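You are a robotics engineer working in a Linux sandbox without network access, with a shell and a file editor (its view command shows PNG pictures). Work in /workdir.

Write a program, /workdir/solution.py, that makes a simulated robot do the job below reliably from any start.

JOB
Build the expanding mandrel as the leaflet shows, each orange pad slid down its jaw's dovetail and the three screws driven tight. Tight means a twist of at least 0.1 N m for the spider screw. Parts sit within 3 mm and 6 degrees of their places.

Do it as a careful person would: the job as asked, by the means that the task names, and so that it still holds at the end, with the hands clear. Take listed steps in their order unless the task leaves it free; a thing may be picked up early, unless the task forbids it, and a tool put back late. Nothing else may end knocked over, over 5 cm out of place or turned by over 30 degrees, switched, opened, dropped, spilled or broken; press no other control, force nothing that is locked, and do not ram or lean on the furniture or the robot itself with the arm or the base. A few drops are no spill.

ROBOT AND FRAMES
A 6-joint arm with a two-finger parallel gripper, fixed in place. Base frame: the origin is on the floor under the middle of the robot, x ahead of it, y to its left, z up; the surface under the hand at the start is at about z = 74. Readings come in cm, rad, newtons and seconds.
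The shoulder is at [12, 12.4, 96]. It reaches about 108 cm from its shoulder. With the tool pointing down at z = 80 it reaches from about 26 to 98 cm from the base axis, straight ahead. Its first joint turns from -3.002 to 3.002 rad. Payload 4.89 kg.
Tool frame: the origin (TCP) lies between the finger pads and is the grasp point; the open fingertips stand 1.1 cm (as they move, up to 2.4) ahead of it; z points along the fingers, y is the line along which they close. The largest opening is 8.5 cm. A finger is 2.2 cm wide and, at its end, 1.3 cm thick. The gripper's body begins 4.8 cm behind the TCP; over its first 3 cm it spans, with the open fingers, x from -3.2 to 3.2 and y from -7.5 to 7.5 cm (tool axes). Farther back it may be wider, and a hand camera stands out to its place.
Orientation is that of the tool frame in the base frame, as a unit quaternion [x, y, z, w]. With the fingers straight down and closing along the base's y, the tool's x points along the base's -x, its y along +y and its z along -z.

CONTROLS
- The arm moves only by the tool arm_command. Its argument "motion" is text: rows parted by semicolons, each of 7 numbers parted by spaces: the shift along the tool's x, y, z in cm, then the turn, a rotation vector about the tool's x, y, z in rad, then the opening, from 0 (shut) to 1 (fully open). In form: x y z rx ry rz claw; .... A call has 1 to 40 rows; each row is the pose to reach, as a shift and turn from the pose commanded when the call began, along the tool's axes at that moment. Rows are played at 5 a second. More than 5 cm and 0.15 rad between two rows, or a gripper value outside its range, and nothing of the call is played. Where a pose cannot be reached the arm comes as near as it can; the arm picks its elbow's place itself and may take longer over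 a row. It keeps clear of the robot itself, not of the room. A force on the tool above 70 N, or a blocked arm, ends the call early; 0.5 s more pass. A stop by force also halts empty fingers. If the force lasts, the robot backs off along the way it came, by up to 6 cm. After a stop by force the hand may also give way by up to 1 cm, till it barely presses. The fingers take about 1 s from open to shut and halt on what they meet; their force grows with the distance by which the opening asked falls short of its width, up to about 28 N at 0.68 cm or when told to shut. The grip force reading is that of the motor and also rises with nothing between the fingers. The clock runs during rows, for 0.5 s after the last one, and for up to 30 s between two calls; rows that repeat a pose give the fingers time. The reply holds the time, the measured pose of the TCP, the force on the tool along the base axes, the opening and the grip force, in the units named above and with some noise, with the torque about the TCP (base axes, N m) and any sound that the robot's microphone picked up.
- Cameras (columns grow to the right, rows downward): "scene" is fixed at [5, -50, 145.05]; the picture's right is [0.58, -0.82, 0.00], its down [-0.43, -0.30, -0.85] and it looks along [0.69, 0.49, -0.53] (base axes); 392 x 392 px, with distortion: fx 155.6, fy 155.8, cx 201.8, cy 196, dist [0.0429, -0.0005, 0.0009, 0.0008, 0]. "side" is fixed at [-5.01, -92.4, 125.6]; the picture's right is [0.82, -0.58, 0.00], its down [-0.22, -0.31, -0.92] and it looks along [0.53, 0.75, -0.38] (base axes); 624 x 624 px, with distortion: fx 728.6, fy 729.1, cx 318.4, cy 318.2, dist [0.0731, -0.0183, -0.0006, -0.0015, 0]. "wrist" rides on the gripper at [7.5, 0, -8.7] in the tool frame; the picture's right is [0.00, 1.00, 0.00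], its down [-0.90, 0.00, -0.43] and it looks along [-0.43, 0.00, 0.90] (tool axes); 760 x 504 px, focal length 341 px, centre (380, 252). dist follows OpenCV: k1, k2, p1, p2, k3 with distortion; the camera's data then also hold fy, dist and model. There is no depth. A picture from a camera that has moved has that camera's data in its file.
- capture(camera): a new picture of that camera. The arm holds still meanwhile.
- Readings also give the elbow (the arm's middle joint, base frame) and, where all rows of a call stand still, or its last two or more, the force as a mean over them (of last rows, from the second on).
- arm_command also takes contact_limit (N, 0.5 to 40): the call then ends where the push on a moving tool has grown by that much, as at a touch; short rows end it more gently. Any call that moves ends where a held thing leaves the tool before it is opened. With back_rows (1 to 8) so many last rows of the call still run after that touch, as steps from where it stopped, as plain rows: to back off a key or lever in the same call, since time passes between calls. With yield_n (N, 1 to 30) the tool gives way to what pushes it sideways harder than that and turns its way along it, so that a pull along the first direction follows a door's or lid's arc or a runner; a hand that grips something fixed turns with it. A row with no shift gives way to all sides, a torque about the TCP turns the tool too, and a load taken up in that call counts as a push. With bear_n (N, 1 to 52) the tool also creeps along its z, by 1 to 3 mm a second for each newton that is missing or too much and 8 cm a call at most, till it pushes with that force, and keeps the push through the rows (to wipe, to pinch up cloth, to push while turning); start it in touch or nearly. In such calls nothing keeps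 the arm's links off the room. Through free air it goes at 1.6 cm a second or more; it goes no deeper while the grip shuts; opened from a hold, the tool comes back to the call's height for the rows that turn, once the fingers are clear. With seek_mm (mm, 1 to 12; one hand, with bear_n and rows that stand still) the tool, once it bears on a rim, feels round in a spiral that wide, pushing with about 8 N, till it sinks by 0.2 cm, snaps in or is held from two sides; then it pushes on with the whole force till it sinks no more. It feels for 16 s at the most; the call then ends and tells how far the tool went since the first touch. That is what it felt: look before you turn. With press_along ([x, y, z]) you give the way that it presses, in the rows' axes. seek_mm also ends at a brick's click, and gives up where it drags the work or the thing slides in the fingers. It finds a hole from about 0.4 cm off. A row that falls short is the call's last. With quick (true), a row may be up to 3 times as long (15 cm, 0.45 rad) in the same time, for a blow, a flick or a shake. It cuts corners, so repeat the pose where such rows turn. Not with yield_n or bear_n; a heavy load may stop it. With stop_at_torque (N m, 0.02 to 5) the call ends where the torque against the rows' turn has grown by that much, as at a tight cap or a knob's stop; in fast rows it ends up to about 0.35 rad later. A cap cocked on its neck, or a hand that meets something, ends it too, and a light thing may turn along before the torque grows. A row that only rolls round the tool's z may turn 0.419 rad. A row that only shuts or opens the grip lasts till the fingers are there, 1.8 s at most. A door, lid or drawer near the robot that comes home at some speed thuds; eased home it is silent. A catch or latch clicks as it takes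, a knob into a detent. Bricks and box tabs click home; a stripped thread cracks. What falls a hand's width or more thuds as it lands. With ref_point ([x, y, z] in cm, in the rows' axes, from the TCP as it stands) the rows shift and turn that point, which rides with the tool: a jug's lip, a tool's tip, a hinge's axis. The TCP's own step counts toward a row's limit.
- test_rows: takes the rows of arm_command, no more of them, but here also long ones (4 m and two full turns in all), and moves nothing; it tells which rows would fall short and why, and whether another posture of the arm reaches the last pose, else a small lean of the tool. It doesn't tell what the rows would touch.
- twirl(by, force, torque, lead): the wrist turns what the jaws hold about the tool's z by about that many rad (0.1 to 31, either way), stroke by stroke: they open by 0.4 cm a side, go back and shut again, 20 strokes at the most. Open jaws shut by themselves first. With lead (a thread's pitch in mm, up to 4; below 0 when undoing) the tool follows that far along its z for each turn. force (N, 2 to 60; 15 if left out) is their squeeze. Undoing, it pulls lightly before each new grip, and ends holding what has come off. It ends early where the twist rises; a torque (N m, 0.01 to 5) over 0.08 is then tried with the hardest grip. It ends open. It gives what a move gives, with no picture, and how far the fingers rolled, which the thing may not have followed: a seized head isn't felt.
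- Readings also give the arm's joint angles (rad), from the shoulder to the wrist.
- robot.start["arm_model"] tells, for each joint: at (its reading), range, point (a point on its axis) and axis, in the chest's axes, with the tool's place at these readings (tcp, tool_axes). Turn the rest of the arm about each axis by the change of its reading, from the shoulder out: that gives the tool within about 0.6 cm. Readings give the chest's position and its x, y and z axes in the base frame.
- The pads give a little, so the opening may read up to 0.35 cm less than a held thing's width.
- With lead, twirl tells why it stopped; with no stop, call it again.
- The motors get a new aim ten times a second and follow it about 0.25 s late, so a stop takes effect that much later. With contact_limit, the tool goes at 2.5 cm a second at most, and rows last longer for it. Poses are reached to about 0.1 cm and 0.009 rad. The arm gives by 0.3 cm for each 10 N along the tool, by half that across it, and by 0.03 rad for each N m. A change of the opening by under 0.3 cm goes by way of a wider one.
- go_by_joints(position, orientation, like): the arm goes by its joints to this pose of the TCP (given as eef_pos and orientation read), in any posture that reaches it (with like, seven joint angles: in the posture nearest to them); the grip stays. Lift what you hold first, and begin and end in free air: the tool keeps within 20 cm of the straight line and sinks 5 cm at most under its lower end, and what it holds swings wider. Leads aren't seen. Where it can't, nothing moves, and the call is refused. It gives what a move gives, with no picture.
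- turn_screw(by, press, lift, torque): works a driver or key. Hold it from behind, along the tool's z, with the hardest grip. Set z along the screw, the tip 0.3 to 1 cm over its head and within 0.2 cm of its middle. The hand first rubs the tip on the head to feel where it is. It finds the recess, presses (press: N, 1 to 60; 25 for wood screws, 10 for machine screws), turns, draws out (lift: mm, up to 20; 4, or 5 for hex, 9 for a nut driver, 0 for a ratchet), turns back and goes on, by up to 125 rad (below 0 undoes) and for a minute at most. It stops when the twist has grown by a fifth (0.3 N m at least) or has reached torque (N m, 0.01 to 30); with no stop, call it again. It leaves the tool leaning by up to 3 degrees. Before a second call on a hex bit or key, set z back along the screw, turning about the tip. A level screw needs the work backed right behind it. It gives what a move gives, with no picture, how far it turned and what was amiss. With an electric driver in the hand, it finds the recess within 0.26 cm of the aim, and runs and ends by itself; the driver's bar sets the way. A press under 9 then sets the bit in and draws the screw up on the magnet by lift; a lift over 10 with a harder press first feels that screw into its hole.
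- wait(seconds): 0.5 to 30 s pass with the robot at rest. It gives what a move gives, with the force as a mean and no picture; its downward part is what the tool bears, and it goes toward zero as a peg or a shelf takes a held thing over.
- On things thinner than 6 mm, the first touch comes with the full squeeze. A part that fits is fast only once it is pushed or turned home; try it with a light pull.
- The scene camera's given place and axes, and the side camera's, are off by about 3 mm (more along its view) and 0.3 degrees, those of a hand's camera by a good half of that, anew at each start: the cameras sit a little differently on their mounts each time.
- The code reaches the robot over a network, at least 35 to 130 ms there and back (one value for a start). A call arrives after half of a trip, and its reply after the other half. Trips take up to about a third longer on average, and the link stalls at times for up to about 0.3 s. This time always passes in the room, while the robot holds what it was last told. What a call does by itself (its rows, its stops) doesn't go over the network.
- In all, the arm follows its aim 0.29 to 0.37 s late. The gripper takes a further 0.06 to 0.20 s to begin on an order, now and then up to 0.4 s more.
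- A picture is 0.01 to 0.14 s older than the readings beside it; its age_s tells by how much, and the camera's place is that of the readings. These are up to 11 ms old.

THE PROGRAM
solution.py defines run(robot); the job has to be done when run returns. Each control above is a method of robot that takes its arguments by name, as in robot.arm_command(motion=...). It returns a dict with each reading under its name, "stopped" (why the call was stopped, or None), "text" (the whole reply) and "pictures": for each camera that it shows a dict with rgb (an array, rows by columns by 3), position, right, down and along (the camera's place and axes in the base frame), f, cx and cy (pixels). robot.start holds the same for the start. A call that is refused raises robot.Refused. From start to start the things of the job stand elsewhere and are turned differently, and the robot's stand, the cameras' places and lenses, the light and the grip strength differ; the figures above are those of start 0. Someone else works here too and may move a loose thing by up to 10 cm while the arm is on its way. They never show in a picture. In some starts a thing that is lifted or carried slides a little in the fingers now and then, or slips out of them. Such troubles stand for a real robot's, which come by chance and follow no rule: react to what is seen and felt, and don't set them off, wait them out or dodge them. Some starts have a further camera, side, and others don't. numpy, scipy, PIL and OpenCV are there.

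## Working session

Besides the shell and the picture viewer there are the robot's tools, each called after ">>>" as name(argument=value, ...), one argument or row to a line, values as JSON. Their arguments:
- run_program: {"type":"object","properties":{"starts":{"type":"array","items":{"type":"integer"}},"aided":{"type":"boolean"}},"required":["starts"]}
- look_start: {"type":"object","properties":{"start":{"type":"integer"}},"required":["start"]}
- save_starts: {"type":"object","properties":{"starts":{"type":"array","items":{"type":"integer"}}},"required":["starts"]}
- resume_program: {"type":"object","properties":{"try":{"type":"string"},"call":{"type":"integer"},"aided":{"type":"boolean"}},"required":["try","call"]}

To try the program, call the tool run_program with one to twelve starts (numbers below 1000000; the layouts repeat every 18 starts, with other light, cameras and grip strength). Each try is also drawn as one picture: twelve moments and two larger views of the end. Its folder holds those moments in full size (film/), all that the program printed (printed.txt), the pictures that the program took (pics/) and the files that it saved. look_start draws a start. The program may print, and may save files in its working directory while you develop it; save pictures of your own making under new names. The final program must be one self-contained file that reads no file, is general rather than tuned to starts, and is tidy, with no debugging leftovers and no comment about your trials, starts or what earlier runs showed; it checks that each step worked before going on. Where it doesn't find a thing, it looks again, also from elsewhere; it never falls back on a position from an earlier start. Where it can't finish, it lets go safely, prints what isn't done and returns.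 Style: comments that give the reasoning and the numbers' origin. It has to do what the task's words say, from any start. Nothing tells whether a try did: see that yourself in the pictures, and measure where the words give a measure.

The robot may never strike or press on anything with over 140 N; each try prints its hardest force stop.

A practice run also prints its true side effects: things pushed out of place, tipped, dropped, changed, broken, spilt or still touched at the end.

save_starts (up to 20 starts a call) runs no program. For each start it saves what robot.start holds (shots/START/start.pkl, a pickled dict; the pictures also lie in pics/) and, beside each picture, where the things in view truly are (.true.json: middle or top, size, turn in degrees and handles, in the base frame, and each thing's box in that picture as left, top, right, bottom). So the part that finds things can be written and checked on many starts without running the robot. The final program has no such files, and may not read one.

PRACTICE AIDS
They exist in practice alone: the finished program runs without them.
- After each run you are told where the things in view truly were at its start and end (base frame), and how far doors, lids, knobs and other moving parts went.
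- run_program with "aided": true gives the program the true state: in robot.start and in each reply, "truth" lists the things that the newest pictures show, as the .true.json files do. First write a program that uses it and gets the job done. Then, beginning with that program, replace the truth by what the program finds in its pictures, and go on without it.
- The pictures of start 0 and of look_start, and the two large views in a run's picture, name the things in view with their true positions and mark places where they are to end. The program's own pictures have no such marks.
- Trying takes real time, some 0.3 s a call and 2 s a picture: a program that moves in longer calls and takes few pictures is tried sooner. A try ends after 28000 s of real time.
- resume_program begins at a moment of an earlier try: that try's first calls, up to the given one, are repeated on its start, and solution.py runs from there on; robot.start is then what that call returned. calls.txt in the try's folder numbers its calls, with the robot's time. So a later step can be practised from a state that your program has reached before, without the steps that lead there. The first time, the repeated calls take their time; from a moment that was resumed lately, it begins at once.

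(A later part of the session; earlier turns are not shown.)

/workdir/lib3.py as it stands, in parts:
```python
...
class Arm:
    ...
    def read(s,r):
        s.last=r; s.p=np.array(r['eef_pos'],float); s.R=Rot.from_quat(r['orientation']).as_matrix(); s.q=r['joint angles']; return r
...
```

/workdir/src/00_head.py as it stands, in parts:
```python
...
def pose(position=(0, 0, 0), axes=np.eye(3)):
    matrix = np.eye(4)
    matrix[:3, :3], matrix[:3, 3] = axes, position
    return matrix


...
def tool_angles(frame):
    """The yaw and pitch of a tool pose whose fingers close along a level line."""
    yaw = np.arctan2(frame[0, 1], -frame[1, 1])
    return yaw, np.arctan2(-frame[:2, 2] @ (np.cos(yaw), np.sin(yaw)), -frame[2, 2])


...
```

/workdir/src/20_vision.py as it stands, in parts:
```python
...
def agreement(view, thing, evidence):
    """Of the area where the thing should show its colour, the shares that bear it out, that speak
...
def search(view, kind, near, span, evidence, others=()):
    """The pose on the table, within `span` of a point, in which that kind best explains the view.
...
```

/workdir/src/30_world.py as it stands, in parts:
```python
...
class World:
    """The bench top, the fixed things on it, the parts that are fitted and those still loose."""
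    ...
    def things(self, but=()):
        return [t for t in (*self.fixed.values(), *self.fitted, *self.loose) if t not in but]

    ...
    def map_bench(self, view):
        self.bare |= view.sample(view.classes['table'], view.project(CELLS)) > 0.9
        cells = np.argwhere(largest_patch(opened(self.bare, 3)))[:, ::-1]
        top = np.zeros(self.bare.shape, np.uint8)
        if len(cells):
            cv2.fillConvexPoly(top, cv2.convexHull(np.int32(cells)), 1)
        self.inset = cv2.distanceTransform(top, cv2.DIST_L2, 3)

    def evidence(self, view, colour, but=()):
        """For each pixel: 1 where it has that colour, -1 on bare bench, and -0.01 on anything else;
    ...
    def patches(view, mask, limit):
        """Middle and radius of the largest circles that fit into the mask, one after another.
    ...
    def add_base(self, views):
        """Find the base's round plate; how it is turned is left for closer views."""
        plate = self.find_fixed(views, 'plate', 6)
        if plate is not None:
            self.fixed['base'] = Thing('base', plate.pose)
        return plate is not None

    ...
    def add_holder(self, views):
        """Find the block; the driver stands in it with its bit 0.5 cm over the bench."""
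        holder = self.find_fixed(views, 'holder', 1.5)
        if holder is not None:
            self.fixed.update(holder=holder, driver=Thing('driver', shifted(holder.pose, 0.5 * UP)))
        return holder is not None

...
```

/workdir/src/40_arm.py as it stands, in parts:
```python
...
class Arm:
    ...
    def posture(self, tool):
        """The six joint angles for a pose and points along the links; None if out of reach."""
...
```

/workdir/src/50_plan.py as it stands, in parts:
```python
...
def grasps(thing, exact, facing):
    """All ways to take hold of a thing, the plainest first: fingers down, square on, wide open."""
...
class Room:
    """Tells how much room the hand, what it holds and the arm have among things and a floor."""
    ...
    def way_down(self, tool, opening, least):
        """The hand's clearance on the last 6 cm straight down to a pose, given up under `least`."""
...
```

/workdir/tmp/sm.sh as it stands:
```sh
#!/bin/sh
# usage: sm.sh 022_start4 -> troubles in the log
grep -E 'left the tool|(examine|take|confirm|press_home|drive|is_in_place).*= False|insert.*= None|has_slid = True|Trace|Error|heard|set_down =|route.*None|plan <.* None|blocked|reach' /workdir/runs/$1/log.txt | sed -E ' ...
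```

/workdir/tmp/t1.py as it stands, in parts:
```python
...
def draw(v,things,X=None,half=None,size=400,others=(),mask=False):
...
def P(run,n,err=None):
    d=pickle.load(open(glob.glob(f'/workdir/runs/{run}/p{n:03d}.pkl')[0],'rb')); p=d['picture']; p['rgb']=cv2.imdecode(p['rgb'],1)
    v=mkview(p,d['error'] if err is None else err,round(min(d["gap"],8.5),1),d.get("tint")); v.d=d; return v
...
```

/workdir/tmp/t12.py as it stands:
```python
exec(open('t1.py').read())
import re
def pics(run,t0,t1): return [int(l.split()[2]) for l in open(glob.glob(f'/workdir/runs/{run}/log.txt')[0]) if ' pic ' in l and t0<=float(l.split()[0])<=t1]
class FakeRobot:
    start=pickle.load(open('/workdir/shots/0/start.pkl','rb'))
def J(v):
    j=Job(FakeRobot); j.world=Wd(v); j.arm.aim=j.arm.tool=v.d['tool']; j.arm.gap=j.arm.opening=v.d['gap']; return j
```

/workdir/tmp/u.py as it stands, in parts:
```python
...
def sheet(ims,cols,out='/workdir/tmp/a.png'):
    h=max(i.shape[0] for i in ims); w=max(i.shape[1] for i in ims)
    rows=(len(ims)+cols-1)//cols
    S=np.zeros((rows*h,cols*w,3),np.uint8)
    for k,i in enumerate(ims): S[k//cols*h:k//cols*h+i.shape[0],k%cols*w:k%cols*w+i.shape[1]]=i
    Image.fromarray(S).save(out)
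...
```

>>> run_program(
  starts=[1,2,4,6,7,10,13,14,15,17],
  aided=true,
)

```text
start 1: the program ran to its end; ended at 1459 s after 630 calls; force stops 0; side effects: none; picture: runs/022_start1/film.png
truly, at the start (base frame, cm): mandrel jaw middle [73.1, 17.1, 76.1], turned -112.0 degrees; orange rubber pad middle [47.5, 18.0, 75.7], turned -43.0 degrees; mandrel jaw middle [81.4, 22.7, 76.1], turned -133.0 degrees; orange rubber pad middle [38.0, 29.5, 75.7], turned 158.0 degrees; mandrel jaw middle [92.3, -9.0, 76.1], turned 126.0 degrees; orange rubber pad middle [40.0, 41.6, 75.7], turned -107.0 degrees; mandrel jaw middle [70.7, 4.0, 76.1], turned -53.0 degrees; orange rubber pad middle [41.4, 52.7, 75.7], turned -149.0 degrees; mandrel jaw middle [80.5, -0.1, 76.1], turned -158.0 degrees; orange rubber pad middle [64.4, 39.9, 75.7], turned -5.0 degrees; mandrel jaw middle [56.6, 5.3, 76.1], turned -23.0 degrees; orange rubber pad middle [27.0, 45.0, 75.7], turned 49.0 degrees; green return spring middle [47.5, 29.5, 74.9], turned -77.0 degrees; white spreader cone middle [51.3, 41.7, 76.0], turned -55.0 degrees; blue retaining spider middle [57.5, 60.7, 74.9], turned 89.0 degrees; spider screw middle [87.0, 22.9, 74.9], turned -64.0 degrees
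truly, at the end (base frame, cm): mandrel jaw middle [58.7, 12.5, 78.7], turned -105.0 degrees; orange rubber pad middle [58.0, 10.0, 79.1], turned -105.0 degrees; mandrel jaw middle [62.0, 25.0, 78.7], turned 75.0 degrees; orange rubber pad middle [54.2, 25.1, 79.1], turned 135.0 degrees; mandrel jaw middle [55.9, 23.3, 78.7], turned 135.0 degrees; orange rubber pad middle [62.7, 27.5, 79.1], turned 75.0 degrees; mandrel jaw middle [65.0, 14.2, 78.7], turned -45.0 degrees; orange rubber pad middle [51.7, 16.5, 79.1], turned -165.0 degrees; mandrel jaw middle [54.1, 17.1, 78.7], turned -165.0 degrees; orange rubber pad middle [66.8, 12.5, 79.1], turned -45.0 degrees; mandrel jaw middle [66.6, 20.4, 78.7], turned 15.0 degrees; orange rubber pad middle [68.9, 21.2, 79.1], turned 15.0 degrees; green return spring middle [60.5, 18.8, 77.5], turned -98.0 degrees; white spreader cone middle [60.4, 18.8, 80.4], turned -71.0 degrees; blue retaining spider middle [62.2, 18.3, 83.4], turned 75.0 degrees; spider screw middle [55.5, 13.8, 82.6], turned -132.0 degrees
The mandrel is built and its screws are tight.

start 2: the program ran to its end; ended at 1285 s after 619 calls; force stops 0; side effects: none; picture: runs/022_start2/film.png
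truly, at the start (base frame, cm): mandrel jaw middle [62.5, 21.8, 76.1], turned 105.0 degrees; orange rubber pad middle [33.4, 54.4, 75.7], turned -152.0 degrees; mandrel jaw middle [89.0, 20.4, 76.1], turned 167.0 degrees; orange rubber pad middle [40.3, 45.1, 75.7], turned -142.0 degrees; mandrel jaw middle [80.1, 21.3, 76.1], turned 153.0 degrees; orange rubber pad middle [51.5, 51.0, 75.7], turned -18.0 degrees; mandrel jaw middle [80.7, 28.0, 76.1], turned 37.0 degrees; orange rubber pad middle [56.4, 62.7, 75.7], turned -98.0 degrees; mandrel jaw middle [82.3, 14.1, 76.1], turned -75.0 degrees; orange rubber pad middle [53.7, 28.8, 75.7], turned -88.0 degrees; mandrel jaw middle [103.2, 14.9, 76.1], turned -144.0 degrees; orange rubber pad middle [46.6, 55.4, 75.7], turned 170.0 degrees; green return spring middle [69.2, 50.0, 74.9], turned -40.0 degrees; white spreader cone middle [60.9, 47.4, 76.0], turned -179.0 degrees; blue retaining spider middle [56.4, 79.1, 74.9], turned -164.0 degrees; spider screw middle [70.2, 67.4, 74.9], turned -165.0 degrees
truly, at the end (base frame, cm): mandrel jaw middle [71.6, 35.4, 78.7], turned 15.0 degrees; orange rubber pad middle [59.0, 40.2, 79.1], turned 135.0 degrees; mandrel jaw middle [59.2, 32.1, 78.7], turned -166.0 degrees; orange rubber pad middle [56.8, 31.5, 79.1], turned -166.0 degrees; mandrel jaw middle [60.9, 38.3, 78.7], turned 135.0 degrees; orange rubber pad middle [71.6, 27.4, 79.1], turned -45.0 degrees; mandrel jaw middle [67.1, 39.9, 78.7], turned 76.0 degrees; orange rubber pad middle [63.0, 25.3, 79.1], turned -105.0 degrees; mandrel jaw middle [69.9, 29.1, 78.7], turned -45.0 degrees; orange rubber pad middle [74.0, 36.0, 79.1], turned 15.0 degrees; mandrel jaw middle [63.7, 27.6, 78.7], turned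 -105.0 degrees; orange rubber pad middle [67.7, 42.3, 79.1], turned 75.0 degrees; green return spring middle [65.4, 33.7, 77.5], turned -56.0 degrees; white spreader cone middle [65.4, 33.7, 80.4], turned 166.0 degrees; blue retaining spider middle [64.9, 35.5, 83.4], turned -165.0 degrees; spider screw middle [72.2, 31.9, 82.6], turned 117.0 degrees
The mandrel is built and its screws are tight.

start 4: the program ran to its end; ended at 1242 s after 616 calls; force stops 0; side effects: none; picture: runs/022_start4/film.png
truly, at the start (base frame, cm): mandrel jaw middle [81.6, 0.2, 76.1], turned -44.0 degrees; orange rubber pad middle [62.5, 5.7, 75.7], turned 167.0 degrees; mandrel jaw middle [89.2, -3.7, 76.1], turned 73.0 degrees; orange rubber pad middle [30.5, 34.6, 75.7], turned -122.0 degrees; mandrel jaw middle [69.8, 4.5, 76.1], turned -98.0 degrees; orange rubber pad middle [41.7, 22.9, 75.7], turned 95.0 degrees; mandrel jaw middle [75.2, 17.4, 76.1], turned 54.0 degrees; orange rubber pad middle [63.6, 42.3, 75.7], turned 5.0 degrees; mandrel jaw middle [75.0, 3.4, 76.1], turned -111.0 degrees; orange rubber pad middle [31.6, 43.3, 75.7], turned -153.0 degrees; mandrel jaw middle [78.5, -11.5, 76.1], turned 24.0 degrees; orange rubber pad middle [56.6, 52.3, 75.7], turned 173.0 degrees; green return spring middle [50.7, 29.1, 74.9], turned 91.0 degrees; white spreader cone middle [51.6, 40.1, 76.0], turned -59.0 degrees; blue retaining spider middle [45.1, 56.2, 74.9], turned 175.0 degrees; spider screw middle [53.5, 9.4, 74.9], turned 121.0 degrees
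truly, at the end (base frame, cm): mandrel jaw middle [65.0, 14.1, 78.7], turned -45.0 degrees; orange rubber pad middle [69.1, 21.1, 79.1], turned 15.0 degrees; mandrel jaw middle [62.1, 25.0, 78.7], turned 75.0 degrees; orange rubber pad middle [58.1, 10.1, 79.1], turned -104.0 degrees; mandrel jaw middle [66.7, 20.4, 78.7], turned 15.0 degrees; orange rubber pad middle [62.7, 27.5, 79.1], turned 75.0 degrees; mandrel jaw middle [55.9, 23.2, 78.7], turned 135.0 degrees; orange rubber pad middle [66.8, 12.4, 79.1], turned -45.0 degrees; mandrel jaw middle [58.8, 12.5, 78.7], turned -105.0 degrees; orange rubber pad middle [54.2, 25.0, 79.1], turned 135.0 degrees; mandrel jaw middle [54.2, 17.1, 78.7], turned -165.0 degrees; orange rubber pad middle [51.7, 16.4, 79.1], turned -165.0 degrees; green return spring middle [60.4, 18.7, 77.5], turned 36.0 degrees; white spreader cone middle [60.4, 18.8, 80.4], turned -75.0 degrees; blue retaining spider middle [60.0, 20.4, 83.4], turned -165.0 degrees; spider screw middle [55.5, 13.7, 82.6], turned -10.0 degrees
The mandrel is built and its screws are tight.

start 6: the program ran to its end; ended at 32 s after 23 calls; force stops 0; side effects: none; picture: runs/022_start6/film.png
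truly, at the start (base frame, cm): mandrel jaw middle [85.9, 10.8, 76.1], turned -129.0 degrees; orange rubber pad middle [54.4, 32.3, 75.7], turned 17.0 degrees; mandrel jaw middle [77.3, 8.7, 76.1], turned 162.0 degrees; orange rubber pad middle [65.1, 56.6, 75.7], turned -175.0 degrees; mandrel jaw middle [85.2, 26.2, 76.1], turned 124.0 degrees; orange rubber pad middle [52.8, 41.6, 75.7], turned -13.0 degrees; mandrel jaw middle [95.8, -8.4, 76.1], turned -72.0 degrees; orange rubber pad middle [81.2, 18.6, 75.7], turned -5.0 degrees; mandrel jaw middle [85.7, -1.8, 76.1], turned 42.0 degrees; orange rubber pad middle [45.5, 38.7, 75.7], turned -68.0 degrees; mandrel jaw middle [93.2, 0.8, 76.1], turned -101.0 degrees; orange rubber pad middle [58.6, 20.4, 75.7], turned 133.0 degrees; green return spring middle [85.8, 17.5, 74.9], turned 127.0 degrees; white spreader cone middle [67.4, 41.8, 76.0], turned -56.0 degrees; blue retaining spider middle [51.1, 52.8, 74.9], turned -180.0 degrees; spider screw middle [61.4, 51.5, 74.9], turned 123.0 degrees
truly, at the end (base frame, cm): mandrel jaw middle [85.9, 10.8, 76.1], turned -129.0 degrees; orange rubber pad middle [54.4, 32.3, 75.7], turned 17.0 degrees; mandrel jaw middle [77.3, 8.7, 76.1], turned 162.0 degrees; orange rubber pad middle [65.1, 56.6, 75.7], turned -175.0 degrees; mandrel jaw middle [85.2, 26.2, 76.1], turned 124.0 degrees; orange rubber pad middle [52.8, 41.6, 75.7], turned -13.0 degrees; mandrel jaw middle [95.8, -8.4, 76.1], turned -72.0 degrees; orange rubber pad middle [81.2, 18.6, 75.7], turned -5.0 degrees; mandrel jaw middle [85.7, -1.8, 76.1], turned 42.0 degrees; orange rubber pad middle [45.5, 38.7, 75.7], turned -68.0 degrees; mandrel jaw middle [93.2, 0.8, 76.1], turned -101.0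 degrees; orange rubber pad middle [58.6, 20.4, 75.7], turned 133.0 degrees; white spreader cone middle [67.4, 41.8, 76.0], turned -56.0 degrees; blue retaining spider middle [51.1, 52.8, 74.9], turned -180.0 degrees; spider screw middle [61.4, 51.5, 74.9], turned 123.0 degrees; spider screw middle [89.7, 30.2, 74.9], turned 62.0 degrees
Stopped: the base or the driver is not to be seen
Not done: 1 spring(s) not fitted, 6 jaw(s) not fitted, 6 pad(s) not fitted, 1 cone(s) not fitted, 1 spider(s) not fitted, 3 screw(s) not fitted, 3 screw(s) not tight

start 7: the program ran to its end; ended at 27 s after 19 calls; force stops 0; side effects: none; picture: runs/022_start7/film.png
truly, at the start (base frame, cm): mandrel jaw middle [99.2, 3.1, 76.1], turned -99.0 degrees; orange rubber pad middle [67.4, 5.7, 75.7], turned -25.0 degrees; mandrel jaw middle [100.4, -5.5, 76.1], turned -26.0 degrees; orange rubber pad middle [54.0, 25.9, 75.7], turned -71.0 degrees; mandrel jaw middle [82.3, -5.9, 76.1], turned 72.0 degrees; orange rubber pad middle [52.5, 33.2, 75.7], turned 53.0 degrees; mandrel jaw middle [95.9, 22.8, 76.1], turned -75.0 degrees; orange rubber pad middle [53.7, 20.3, 75.7], turned 1.0 degrees; mandrel jaw middle [84.9, 20.9, 76.1], turned 180.0 degrees; orange rubber pad middle [34.9, 43.7, 75.7], turned -27.0 degrees; mandrel jaw middle [76.7, 2.7, 76.1], turned 115.0 degrees; orange rubber pad middle [55.1, 47.9, 75.7], turned -9.0 degrees; green return spring middle [44.9, 34.1, 74.9], turned -28.0 degrees; white spreader cone middle [72.7, 44.2, 76.0], turned 1.0 degrees; blue retaining spider middle [43.9, 56.5, 74.9], turned -98.0 degrees; spider screw middle [76.2, 28.2, 74.4], turned -74.0 degrees
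truly, at the end (base frame, cm): mandrel jaw middle [99.2, 3.1, 76.1], turned -99.0 degrees; orange rubber pad middle [67.4, 5.7, 75.7], turned -25.0 degrees; mandrel jaw middle [100.4, -5.5, 76.1], turned -26.0 degrees; orange rubber pad middle [54.0, 25.9, 75.7], turned -71.0 degrees; mandrel jaw middle [82.3, -5.9, 76.1], turned 72.0 degrees; orange rubber pad middle [52.5, 33.2, 75.7], turned 53.0 degrees; mandrel jaw middle [95.9, 22.8, 76.1], turned -75.0 degrees; orange rubber pad middle [53.7, 20.3, 75.7], turned 1.0 degrees; mandrel jaw middle [84.9, 20.9, 76.1], turned 180.0 degrees; orange rubber pad middle [34.9, 43.7, 75.7], turned -27.0 degrees; mandrel jaw middle [76.7, 2.7, 76.1], turned 115.0 degrees; orange rubber pad middle [55.1, 47.9, 75.7], turned -9.0 degrees; green return spring middle [44.9, 34.1, 74.9], turned -28.0 degrees; white spreader cone middle [72.7, 44.2, 76.0], turned 1.0 degrees; blue retaining spider middle [43.9, 56.5, 74.9], turned -98.0 degrees; spider screw middle [76.2, 28.2, 74.4], turned -74.0 degrees
Stopped: the base or the driver is not to be seen
Not done: 1 spring(s) not fitted, 6 jaw(s) not fitted, 6 pad(s) not fitted, 1 cone(s) not fitted, 1 spider(s) not fitted, 3 screw(s) not fitted, 3 screw(s) not tight

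start 10: the program ran to its end; ended at 1191 s after 496 calls; force stops 0; side effects: none; picture: runs/022_start10/film.png
truly, at the start (base frame, cm): mandrel jaw middle [34.6, -64.8, 76.1], turned 118.0 degrees; orange rubber pad middle [32.1, -24.2, 75.7], turned 156.0 degrees; mandrel jaw middle [37.2, -56.8, 76.1], turned 82.0 degrees; orange rubber pad middle [40.4, -5.0, 75.7], turned -79.0 degrees; mandrel jaw middle [65.6, -54.5, 76.1], turned -152.0 degrees; orange rubber pad middle [46.5, 1.2, 75.7], turned -81.0 degrees; mandrel jaw middle [51.1, -40.7, 76.1], turned 171.0 degrees; orange rubber pad middle [50.0, -20.2, 75.7], turned 43.0 degrees; mandrel jaw middle [42.6, -47.5, 76.1], turned 177.0 degrees; orange rubber pad middle [34.1, -12.8, 75.7], turned 120.0 degrees; mandrel jaw middle [46.3, -63.2, 76.1], turned -157.0 degrees; orange rubber pad middle [55.9, -22.7, 75.7], turned -46.0 degrees; green return spring middle [61.3, -5.4, 74.9], turned 134.0 degrees; white spreader cone middle [53.8, -11.0, 76.0], turned -90.0 degrees; blue retaining spider middle [67.0, 8.3, 74.9], turned 130.0 degrees; spider screw middle [60.9, -40.5, 74.9], turned 168.0 degrees
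truly, at the end (base frame, cm): mandrel jaw middle [36.3, -32.7, 78.7], turned -150.0 degrees; orange rubber pad middle [32.1, -24.2, 75.7], turned 156.0 degrees; mandrel jaw middle [47.4, -26.3, 78.7], turned 30.0 degrees; orange rubber pad middle [41.9, -38.4, 79.1], turned -90.0 degrees; mandrel jaw middle [47.4, -32.7, 78.7], turned -30.0 degrees; orange rubber pad middle [34.1, -33.9, 79.1], turned -150.0 degrees; mandrel jaw middle [41.7, -23.0, 78.7], turned 90.0 degrees; orange rubber pad middle [49.5, -25.0, 79.1], turned 30.0 degrees; mandrel jaw middle [36.2, -26.2, 78.7], turned 150.0 degrees; orange rubber pad middle [41.7, -20.5, 79.1], turned 91.0 degrees; mandrel jaw middle [41.8, -36.0, 78.7], turned -90.0 degrees; orange rubber pad middle [49.6, -33.9, 79.1], turned -30.0 degrees; green return spring middle [41.9, -29.4, 77.5], turned 82.0 degrees; white spreader cone middle [53.8, -11.0, 76.0], turned -90.0 degrees; blue retaining spider middle [67.0, 8.3, 74.9], turned 130.0 degrees; spider screw middle [60.9, -40.5, 74.9], turned 168.0 degrees
Stopped: a pad would not go into its place
Not done: 1 pad(s) not fitted, 1 cone(s) not fitted, 1 spider(s) not fitted, 3 screw(s) not fitted, 3 screw(s) not tight

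start 13: the program ran to its end; ended at 30 s after 21 calls; force stops 0; side effects: none; picture: runs/022_start13/film.png
truly, at the start (base frame, cm): mandrel jaw middle [13.6, 54.4, 76.1], turned 12.0 degrees; orange rubber pad middle [2.1, 59.6, 75.7], turned -136.0 degrees; mandrel jaw middle [59.1, 68.3, 76.1], turned 42.0 degrees; orange rubber pad middle [-3.1, 63.4, 75.7], turned 142.0 degrees; mandrel jaw middle [50.5, 88.3, 76.1], turned 171.0 degrees; orange rubber pad middle [-13.8, 70.7, 75.7], turned -63.0 degrees; mandrel jaw middle [52.9, 70.7, 76.1], turned 93.0 degrees; orange rubber pad middle [-18.5, 64.7, 75.7], turned -42.0 degrees; mandrel jaw middle [35.6, 56.6, 76.1], turned -48.0 degrees; orange rubber pad middle [-11.0, 58.4, 75.7], turned 31.0 degrees; mandrel jaw middle [43.4, 67.3, 76.1], turned -16.0 degrees; orange rubber pad middle [7.0, 60.9, 75.7], turned -125.0 degrees; green return spring middle [31.6, 77.8, 74.9], turned 153.0 degrees; white spreader cone middle [-1.7, 78.6, 76.0], turned -97.0 degrees; blue retaining spider middle [-23.5, 83.2, 74.9], turned 1.0 degrees; spider screw middle [29.8, 71.1, 74.9], turned -120.0 degrees
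truly, at the end (base frame, cm): mandrel jaw middle [13.6, 54.4, 76.1], turned 12.0 degrees; orange rubber pad middle [2.1, 59.6, 75.7], turned -136.0 degrees; mandrel jaw middle [59.1, 68.3, 76.1], turned 42.0 degrees; orange rubber pad middle [-3.1, 63.4, 75.7], turned 142.0 degrees; mandrel jaw middle [50.5, 88.3, 76.1], turned 171.0 degrees; orange rubber pad middle [-13.8, 70.7, 75.7], turned -63.0 degrees; mandrel jaw middle [52.9, 70.7, 76.1], turned 93.0 degrees; orange rubber pad middle [-18.5, 64.7, 75.7], turned -42.0 degrees; mandrel jaw middle [35.6, 56.6, 76.1], turned -48.0 degrees; orange rubber pad middle [-11.0, 58.4, 75.7], turned 31.0 degrees; mandrel jaw middle [43.4, 67.3, 76.1], turned -16.0 degrees; orange rubber pad middle [7.0, 60.9, 75.7], turned -125.0 degrees; green return spring middle [31.6, 77.8, 74.9], turned 153.0 degrees; white spreader cone middle [-1.7, 78.6, 76.0], turned -97.0 degrees; blue retaining spider middle [-23.5, 83.2, 74.9], turned 1.0 degrees; spider screw middle [29.8, 71.1, 74.9], turned -120.0 degrees
Stopped: the base or the driver is not to be seen
Not done: 1 spring(s) not fitted, 6 jaw(s) not fitted, 6 pad(s) not fitted, 1 cone(s) not fitted, 1 spider(s) not fitted, 3 screw(s) not fitted, 3 screw(s) not tight

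start 14: the program ran to its end; ended at 727 s after 353 calls; force stops 0; side effects: none; picture: runs/022_start14/film.png
truly, at the start (base frame, cm): mandrel jaw middle [47.0, 72.2, 76.1], turned -115.0 degrees; orange rubber pad middle [11.1, 70.0, 75.7], turned 132.0 degrees; mandrel jaw middle [48.7, 94.0, 76.1], turned -98.0 degrees; orange rubber pad middle [2.4, 69.2, 75.7], turned -101.0 degrees; mandrel jaw middle [43.9, 77.8, 76.1], turned 17.0 degrees; orange rubber pad middle [-2.6, 63.9, 75.7], turned -66.0 degrees; mandrel jaw middle [18.4, 78.1, 76.1], turned -128.0 degrees; orange rubber pad middle [-11.4, 68.6, 75.7], turned -11.0 degrees; mandrel jaw middle [54.9, 68.2, 76.1], turned -71.0 degrees; orange rubber pad middle [15.2, 66.3, 75.7], turned 62.0 degrees; mandrel jaw middle [61.5, 59.9, 76.1], turned 168.0 degrees; orange rubber pad middle [-6.3, 73.3, 75.7], turned -91.0 degrees; green return spring middle [18.2, 57.1, 74.9], turned -52.0 degrees; white spreader cone middle [12.8, 85.6, 76.0], turned -19.0 degrees; blue retaining spider middle [-11.7, 93.0, 74.9], turned -29.0 degrees; spider screw middle [-4.3, 83.1, 74.9], turned -132.0 degrees
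truly, at the end (base frame, cm): mandrel jaw middle [32.7, 64.5, 78.7], turned -60.0 degrees; orange rubber pad middle [11.1, 70.0, 75.7], turned 132.0 degrees; mandrel jaw middle [48.7, 94.0, 76.1], turned -98.0 degrees; orange rubber pad middle [2.4, 69.2, 75.7], turned -101.0 degrees; mandrel jaw middle [35.9, 70.0, 78.7], turned 0.0 degrees; orange rubber pad middle [-2.6, 63.9, 75.7], turned -66.0 degrees; mandrel jaw middle [26.3, 64.5, 78.7], turned -120.0 degrees; orange rubber pad middle [-11.4, 68.6, 75.7], turned -11.0 degrees; mandrel jaw middle [32.7, 75.7, 78.7], turned 60.0 degrees; orange rubber pad middle [15.2, 66.3, 75.7], turned 62.0 degrees; mandrel jaw middle [23.2, 70.0, 78.7], turned 180.0 degrees; orange rubber pad middle [-6.3, 73.3, 75.7], turned -91.0 degrees; green return spring middle [29.5, 70.0, 77.5], turned -50.0 degrees; white spreader cone middle [12.8, 85.6, 76.0], turned -19.0 degrees; blue retaining spider middle [-11.7, 93.0, 74.9], turned -29.0 degrees; spider screw middle [-4.3, 83.1, 74.9], turned -132.0 degrees
Stopped: a jaw would not go into its place
Not done: 1 jaw(s) not fitted, 6 pad(s) not fitted, 1 cone(s) not fitted, 1 spider(s) not fitted, 3 screw(s) not fitted, 3 screw(s) not tight

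start 15: the program ran to its end; ended at 32 s after 23 calls; force stops 0; side effects: none; picture: runs/022_start15/film.png
truly, at the start (base frame, cm): mandrel jaw middle [82.1, 14.7, 76.1], turned -175.0 degrees; orange rubber pad middle [56.2, 31.6, 75.7], turned -135.0 degrees; mandrel jaw middle [89.4, 11.1, 76.1], turned -101.0 degrees; orange rubber pad middle [46.6, 53.8, 75.7], turned -29.0 degrees; mandrel jaw middle [82.4, 9.0, 76.1], turned -36.0 degrees; orange rubber pad middle [35.9, 53.4, 75.7], turned -6.0 degrees; mandrel jaw middle [68.4, 15.7, 76.1], turned 136.0 degrees; orange rubber pad middle [75.1, 14.2, 75.7], turned 156.0 degrees; mandrel jaw middle [108.6, 12.0, 76.1], turned -126.0 degrees; orange rubber pad middle [48.5, 38.2, 75.7], turned -108.0 degrees; mandrel jaw middle [95.2, 7.5, 76.1], turned -86.0 degrees; orange rubber pad middle [49.6, 61.5, 75.7], turned -39.0 degrees; green return spring middle [84.2, 22.4, 74.9], turned -178.0 degrees; white spreader cone middle [64.5, 50.6, 76.0], turned -28.0 degrees; blue retaining spider middle [64.6, 70.2, 74.9], turned -158.0 degrees; spider screw middle [61.3, 23.0, 74.9], turned 155.0 degrees
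truly, at the end (base frame, cm): mandrel jaw middle [82.1, 14.7, 76.1], turned -175.0 degrees; orange rubber pad middle [56.2, 31.6, 75.7], turned -135.0 degrees; mandrel jaw middle [89.4, 11.1, 76.1], turned -101.0 degrees; orange rubber pad middle [46.6, 53.8, 75.7], turned -29.0 degrees; mandrel jaw middle [82.4, 9.0, 76.1], turned -36.0 degrees; orange rubber pad middle [35.9, 53.4, 75.7], turned -6.0 degrees; mandrel jaw middle [68.4, 15.7, 76.1], turned 136.0 degrees; orange rubber pad middle [75.1, 14.2, 75.7], turned 156.0 degrees; mandrel jaw middle [108.6, 12.0, 76.1], turned -126.0 degrees; orange rubber pad middle [48.5, 38.2, 75.7], turned -108.0 degrees; mandrel jaw middle [95.2, 7.5, 76.1], turned -86.0 degrees; orange rubber pad middle [49.6, 61.5, 75.7], turned -39.0 degrees; green return spring middle [84.2, 22.4, 74.9], turned -178.0 degrees; white spreader cone middle [64.5, 50.6, 76.0], turned -28.0 degrees; blue retaining spider middle [64.6, 70.2, 74.9], turned -158.0 degrees; spider screw middle [61.3, 23.0, 74.9], turned 155.0 degrees
Stopped: the base or the driver is not to be seen
Not done: 1 spring(s) not fitted, 6 jaw(s) not fitted, 6 pad(s) not fitted, 1 cone(s) not fitted, 1 spider(s) not fitted, 3 screw(s) not fitted, 3 screw(s) not tight

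start 17: the program ran to its end; ended at 31 s after 21 calls; force stops 0; side effects: none; picture: runs/022_start17/film.png
truly, at the start (base frame, cm): mandrel jaw middle [88.0, 3.4, 76.1], turned -163.0 degrees; orange rubber pad middle [55.2, 24.3, 75.7], turned -152.0 degrees; mandrel jaw middle [72.2, -1.6, 76.1], turned -100.0 degrees; orange rubber pad middle [38.4, 33.6, 75.7], turned 175.0 degrees; mandrel jaw middle [91.1, -18.6, 76.1], turned -113.0 degrees; orange rubber pad middle [68.5, 27.2, 75.7], turned -117.0 degrees; mandrel jaw middle [65.3, 3.0, 76.1], turned -28.0 degrees; orange rubber pad middle [56.9, 31.2, 75.7], turned -71.0 degrees; mandrel jaw middle [81.5, -10.1, 76.1], turned -49.0 degrees; orange rubber pad middle [45.7, 26.9, 75.7], turned 115.0 degrees; mandrel jaw middle [86.8, 10.6, 76.1], turned -16.0 degrees; orange rubber pad middle [37.3, 41.1, 75.7], turned -136.0 degrees; green return spring middle [74.4, 25.3, 74.9], turned -104.0 degrees; white spreader cone middle [71.9, 37.3, 76.0], turned 82.0 degrees; blue retaining spider middle [54.8, 52.7, 74.9], turned -56.0 degrees; spider screw middle [90.2, -8.4, 74.9], turned -80.0 degrees
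truly, at the end (base frame, cm): mandrel jaw middle [88.0, 3.4, 76.1], turned -163.0 degrees; orange rubber pad middle [55.2, 24.3, 75.7], turned -152.0 degrees; mandrel jaw middle [72.2, -1.6, 76.1], turned -100.0 degrees; orange rubber pad middle [38.4, 33.6, 75.7], turned 175.0 degrees; mandrel jaw middle [91.1, -18.6, 76.1], turned -113.0 degrees; orange rubber pad middle [68.5, 27.2, 75.7], turned -117.0 degrees; mandrel jaw middle [65.3, 3.0, 76.1], turned -28.0 degrees; orange rubber pad middle [56.9, 31.2, 75.7], turned -71.0 degrees; mandrel jaw middle [81.5, -10.1, 76.1], turned -49.0 degrees; orange rubber pad middle [45.7, 26.9, 75.7], turned 115.0 degrees; mandrel jaw middle [86.8, 10.6, 76.1], turned -16.0 degrees; orange rubber pad middle [37.3, 41.1, 75.7], turned -136.0 degrees; green return spring middle [74.4, 25.3, 74.9], turned -104.0 degrees; white spreader cone middle [71.9, 37.3, 76.0], turned 82.0 degrees; blue retaining spider middle [54.8, 52.7, 74.9], turned -56.0 degrees; spider screw middle [90.2, -8.4, 74.9], turned -80.0 degrees
Stopped: the base or the driver is not to be seen
Not done: 1 spring(s) not fitted, 6 jaw(s) not fitted, 6 pad(s) not fitted, 1 cone(s) not fitted, 1 spider(s) not fitted, 3 screw(s) not fitted, 3 screw(s) not tight
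```

```bash
cd /workdir
cd tmp; cat > t15.py <<'E'
exec(open('t12.py').read())
ims=[]
for N in (6,7,13,15,17):
    run=f'022_start{N}'; V=[P(run,n) for n in pics(run,0,99)]; w=World()
    for v in V: w.map_bench(v)
    print(N,len(V),w.add_base(V),w.add_holder(V),end=' ')
    for v in V:
        ev=w.evidence(v,'wood')
        for m,r in w.patches(v,ev>0,1):
            if r>1:
                t,s=search(v,'holder',m,r,ev,w.things()); print('r%.1f'%r,t and (t.pose[:2,3].round(0).tolist(),round(float(s),2),np.round(agreement(v,t,ev),2).tolist()),end=' ')
                if t and len(ims)<16 and N in (6,13): ims.append(draw(v,[t],t.middle,16,220,mask=True)); v.rgb=np.dstack([ev==1,ev==-1,ev==0])*200.; ims.append(draw(v,[t],t.middle,16,220))
    print()
sheet(ims[:12],6)
E
python3 t15.py | cut -c1-420
```

```text
6 9 True True 
7 7 True True 
13 8 True True 
15 9 True True 
17 8 True True Traceback (most recent call last):
  File "/workdir/tmp/t15.py", line 14, in <module>
    sheet(ims[:12],6)
    ~~~~~^^^^^^^^^^^^
  File "/workdir/tmp/u.py", line 16, in sheet
    h=max(i.shape[0] for i in ims); w=max(i.shape[1] for i in ims)
ValueError: max() iterable argument is empty
```

```bash
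cd /workdir; for n in 1 2 4; do echo == $n; tmp/sm.sh 022_start$n 100; done; echo == 10;  tmp/sm.sh 022_start10 100 | head -9; python3 - <<'E'
import re,glob,numpy as np,collections
D=collections.defaultdict(list)
for f in glob.glob('/workdir/runs/022_*/log.txt'):
    L=[l for l in open(f) if 'inhand' in l or '< take' in l or 'has_slid' in l]
    for a,b in zip(L,L[1:]):
        m=re.search(r'inhand (\w+) vs guess \[(.*)\] (\S+)deg sup (\S+)',a)
        if m: D[m[1],'first' if 'take' in b else 'later'].append([*map(float,m[2].split()),float(m[3]),float(m[4])])
np.set_printoptions(suppress=True,precision=2,linewidth=200)
for k in sorted(D):
    a=np.array(D[k])[:,[0,2,3,4]]; print(k,len(a),'med',np.median(a,0),'maxdev',abs(a-np.median(a,0)).max(0))
E
```

```text
== 1
 282 plan <jaw [81.44 22.75 74. ] y-133.9 r0 s10> None 0.2s
 405 < is_in_place <jaw [80.57 0.05 74. ] y-157.9 r0 s15> = False
 405 < take Plan(jaw cost0.1 open3.7 pitch0.0) = False
 434 < examine <jaw [99.66 30.98 75.18] y123.4 r1 s0> = False
 450 < examine <jaw [80.57 0.05 74. ] y-157.9 r0 s0> = False
 522 plan <jaw [81.31 22.82 74. ] y-133.6 r0 s15> None 0.3s
 557 < set_down = <jaw [74. 41. 74.] y-120.0 r0 s0>
 1042 < has_slid = True
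 1113 plan <screw [59.45 29.52 74. ] y14.7 r0 s12> None 8.5s
 1144 < examine <screw [94.6 32.51 74.27] y-8.5 r1 s0> = False
 1154 plan <screw [59.45 29.5 74. ] y12.2 r0 s11> None 6.6s
 1154 plan <screw [59.45 29.5 74. ] y12.2 r0 s11> None 6.1s
 1169 plan <screw [59.41 29.5 74. ] y6.3 r0 s10> None 9.4s
 1169 plan <screw [59.41 29.5 74. ] y6.3 r0 s10> None 6.3s
 1186 plan <screw [59.45 29.52 74. ] y12.9 r0 s10> None 9.2s
 1186 plan <screw [59.45 29.52 74. ] y12.9 r0 s10> None 8.6s
 1206 plan <screw [59.44 29.51 74. ] y11.8 r0 s10> None 10.4s
 1206 plan <screw [59.44 29.51 74. ] y11.8 r0 s10> None 9.1s
 1228 plan <screw [59.32 29.58 74. ] y4.7 r0 s11> None 8.7s
 1228 plan <screw [59.32 29.58 74. ] y4.7 r0 s11> None 9.3s
 1248 plan <screw [59.43 29.49 74. ] y13.4 r0 s11> None 7.8s
 1248 plan <screw [59.43 29.49 74. ] y13.4 r0 s11> None 7.3s
 1266 plan <screw [59.35 29.59 74. ] y2.6 r0 s11> None 6.9s
 1266 plan <screw [59.35 29.59 74. ] y2.6 r0 s11> None 7.7s
 1282 plan <screw [59.33 29.56 74. ] y2.6 r0 s12> None 7.1s
 1282 plan <screw [59.33 29.56 74. ] y2.6 r0 s12> None 7.4s
 1403 < has_slid = True
 1426 < has_slid = True
== 2
 399 < examine <jaw [93.37 49.9 78.2 ] y136.6 r5 s0> = False
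 600 < has_slid = True
 815 plan <pad [53.58 28.95 74. ] y-87.9 r0 s15> None 0.7s
 873 plan <pad [53.62 28.83 74. ] y-88.0 r0 s15> None 0.6s
 911 < set_down = <pad [49. 39. 74.] y-90.0 r0 s0>
 986 < has_slid = True
== 4
 238 < insert [62.09 24.97 76.6 ] = None
 255 < set_down = <jaw [41. 33. 74.] y90.0 r0 s0>
 571 plan <pad [62.52 5.79 74. ] y167.3 r0 s15> None 0.5s
 651 < has_slid = True
 838 plan <pad [62.48 5.75 74. ] y167.6 r0 s15> None 0.3s
 867 < set_down = <pad [79. -9. 74.] y150.0 r0 s0>
== 10
 285 < has_slid = True
 465 stop [ 65.66 -54.26 84.14] goal [ 65.75 -54.37 86.1 ] [-0.3, 0.7, 0.4] gap 0.0 the held thing l
 493 < has_slid = True
 680 < is_in_place <pad [40.47 -4.91 74. ] y-79.1 r0 s15> = False
 680 < take Plan(pad cost0.0 open5.5 pitch0.0) = False
 685 plan <pad [ 32.18 -24.08 74. ] y155.4 r0 s15> None 0.5s
 948 plan <pad [ 32.2 -24.08 74. ] y156.1 r0 s15> None 0.4s
 948 plan <pad [ 32.2 -24.08 74. ] y156.1 r0 s15> None 3.0s
 948 plan <pad [ 32.2 -24.08 74. ] y156.1 r0 s15> None 2.6s
('cone', 'first') 3 med [-0.03  0.03 -0.9   0.63] maxdev [0.13 0.09 0.5  0.35]
('cone', 'later') 3 med [ 0.06 -0.06  0.4   0.55] maxdev [0.08 0.17 0.7  0.3 ]
('driver', 'first') 3 med [ 0.06 -0.05  0.    0.51] maxdev [0.09 0.57 1.5  0.21]
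('driver', 'later') 12 med [ 0.01 -0.01  0.15  0.53] maxdev [0.22 0.38 1.15 0.23]
('jaw', 'first') 33 med [-0.02 -0.08 -0.8   0.61] maxdev [0.35 0.19 3.5  0.27]
('jaw', 'later') 34 med [-0.01  0.06  0.1   0.6 ] maxdev [0.35 0.78 6.3  0.22]
('pad', 'first') 25 med [ 0.   -0.11 -0.8   0.67] maxdev [0.18 0.13 1.1  0.38]
('pad', 'later') 25 med [ 0.    0.   -0.2   0.77] maxdev [0.17 0.61 1.3  0.53]
('screw', 'first') 9 med [-0.18 -0.05 -2.5   0.72] maxdev [ 0.33  0.28 18.    0.21]
('screw', 'later') 9 med [-0.07  0.07  0.    0.74] maxdev [0.14 0.27 7.9  0.25]
('spider', 'first') 3 med [ 0.07 -0.09  0.8   0.82] maxdev [0.01 0.08 1.6  0.58]
('spider', 'later') 3 med [ 0.02 -0.1   0.3   0.77] maxdev [0.05 0.13 2.6  0.35]
('spring', 'first') 5 med [-0.32  0.52  0.6   0.8 ] maxdev [0.31 0.35 8.5  0.18]
('spring', 'later') 5 med [-0.01  0.03  0.6   0.78] maxdev [0.34 0.35 2.5  0.18]
```

```bash
cd /workdir; for n in 1 2 4 10; do grep -B1 -A6 'has_slid = True' runs/022_start$n/log.txt | grep -E 'inhand|stop|drove|insert' | sed -E 's/ +/ /g' | cut -c1-75 | tr '\n' '|'; echo; done; awk '$1>=196 && $1<=238' runs/022_start4/log.txt | grep -E 'inhand|stop'| sed -E 's/ +/ /g' | cut -c1-60 | head -5; cd tmp; python3 - <<'E'
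exec(open('t12.py').read())
v=P('022_start10',pics('022_start10',900,949)[-1]); j=J(v); w=j.world; t=[x for x in w.loose if x.kind=='pad'][0]; print(t.pose[:3,3])
G=grasps(t,True,0)[:60:6]
for g in G: print(np.round(tool_angles(g.tool),1),g.opening,j.arm.posture(g.tool) is not None,[(o.kind,round(float(c),2)) for o in w.things([t]) for c in [Room(j.arm,[o]).way_down(g.tool,g.opening,-9)] if -1<c<.2][:4],round(float(Room(j.arm,[t]).way_down(g.tool,g.opening,-9)),2))
E
```

```text
 1042 inhand screw vs guess [-0.2 0. 0.34] 0.2deg sup 0.91| 1052 stop [58.47 25.62 86.12] goal [58.46 25.77 86. ] [-0.6, -1.8, -2.4] g| 1052 < insert [58.61 25.6 82.3 ] = -0.28| 1403 inhand driver vs guess [-0.11 0. -0.29] -0.9deg sup 0.53| 1416 stop [ 58.69 25.69 103.4 ] goal [ 58.69 25.68 102.19] [-0.5, -0.3, -2| 1422 drove [ 58.83 25.8 102.46] [0.3, -0.6, -1.0] [0.02, -0.04, 0.05] stop| 1426 inhand driver vs guess [ 0.19 -0. 0.37] 1.2deg sup 0.52| 1448 < insert [85.88 14.62 74.5 ] = -0.09|
 600 inhand jaw vs guess [ 0.34 -0. 0.21] 6.4deg sup 0.52| 614 stop [71.22 35.28 82.54] goal [71.1 35.31 81.75] [0.4, -0.4, -1.6] gap| 620 stop [71.33 35.29 82.19] goal [71.21 35.34 81.75] [1.3, -0.9, 0.3] gap| 620 < insert [71.55 35.43 76.6 ] = 0.04| 986 inhand cone vs guess [ 0.14 0. -0.23] 0.9deg sup 0.55| 998 stop [65.36 33.65 89.24] goal [65.36 33.73 88.85] [0.8, -0.6, -1.8] ga| 1002 stop [65.48 33.63 89.26] goal [65.48 33.7 88.85] [0.1, -0.6, -2.4] ga| 1006 stop [65.3 33.69 89.18] goal [65.24 33.77 88.85] [0.3, -0.2, -1.5] ga| 1020 < insert [65.34 33.77 78.4 ] = 0.23|
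 651 inhand pad vs guess [ 0.02 -0. 0.61] -0.4deg sup 0.80| 669 stop [62.72 27.52 81.78] goal [62.64 27.5 81.35] [1.2, -1.1, 0.9] gap | 669 < insert [62.65 27.52 77.4 ] = 0.03|
 285 inhand spring vs guess [-0.35 0. 0.38] -1.9deg sup 0.72| 297 stop [ 41.93 -29.14 87.89] goal [ 41.85 -29.25 87.8 ] [0.3, 0.9, 0.4] | 302 stop [ 42. -29.23 87.89] goal [ 41.95 -29.31 87.8 ] [0.2, 0.0, -0.3] g| 306 stop [ 41.87 -29.14 87.88] goal [ 41.75 -29.19 87.8 ] [-1.2, 0.4, 0.0]| 311 stop [ 42.04 -29.11 87.88] goal [ 41.9 -29.16 87.8 ] [0.9, -0.4, 0.6] | 327 < insert [ 41.84 -29.43 77.4 ] = -0.38| 493 inhand jaw vs guess [ 0.06 -0. 0.56] -0.3deg sup 0.69| 504 stop [ 41.82 -23.32 82.42] goal [ 41.84 -23.22 82.03] [-0.5, 0.2, 0.9]| 504 < insert [ 41.84 -23. 76.6 ] = -0.01|
 199 inhand jaw vs guess [-0.02 0. -0.25] -2.4deg sup 0.55
 205 stop [62.12 24.83 82.77] goal [62.05 24.84 81.59] [-0.1
 209 stop [62.06 24.84 82.78] goal [62.08 24.95 81.59] [-0.2
 214 stop [62.02 24.76 82.31] goal [62.02 24.72 81.59] [0.3,
 218 stop [61.99 24.84 82.75] goal [61.96 24.86 81.59] [0.5,
[ 32.177 -24.077  74.   ]
[-0.4  0. ] 5.5 True [('base', 0.03)] 0.65
[-0.4 -0.2] 5.5 True [('base', -0.06)] 0.65
[-0.4  0. ] 4.8 True [('base', -0.03)] 0.3
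[-0.4 -0.1] 4.8 True [('base', -0.09)] 0.3
[ 2.7 -0.1] 4.8 True [('base', -0.05)] 0.3
[-0.4 -0.6] 5.5 False [] -1.0
[ 2.7 -0.6] 5.5 True [('jaw', -0.75), ('pad', -0.1)] 0.65
[-0.4 -0.7] 5.5 False [] -1.0
[2.7 0.4] 5.5 False [] -1.0
[-0.4 -0.5] 5.5 False [] -1.0
```

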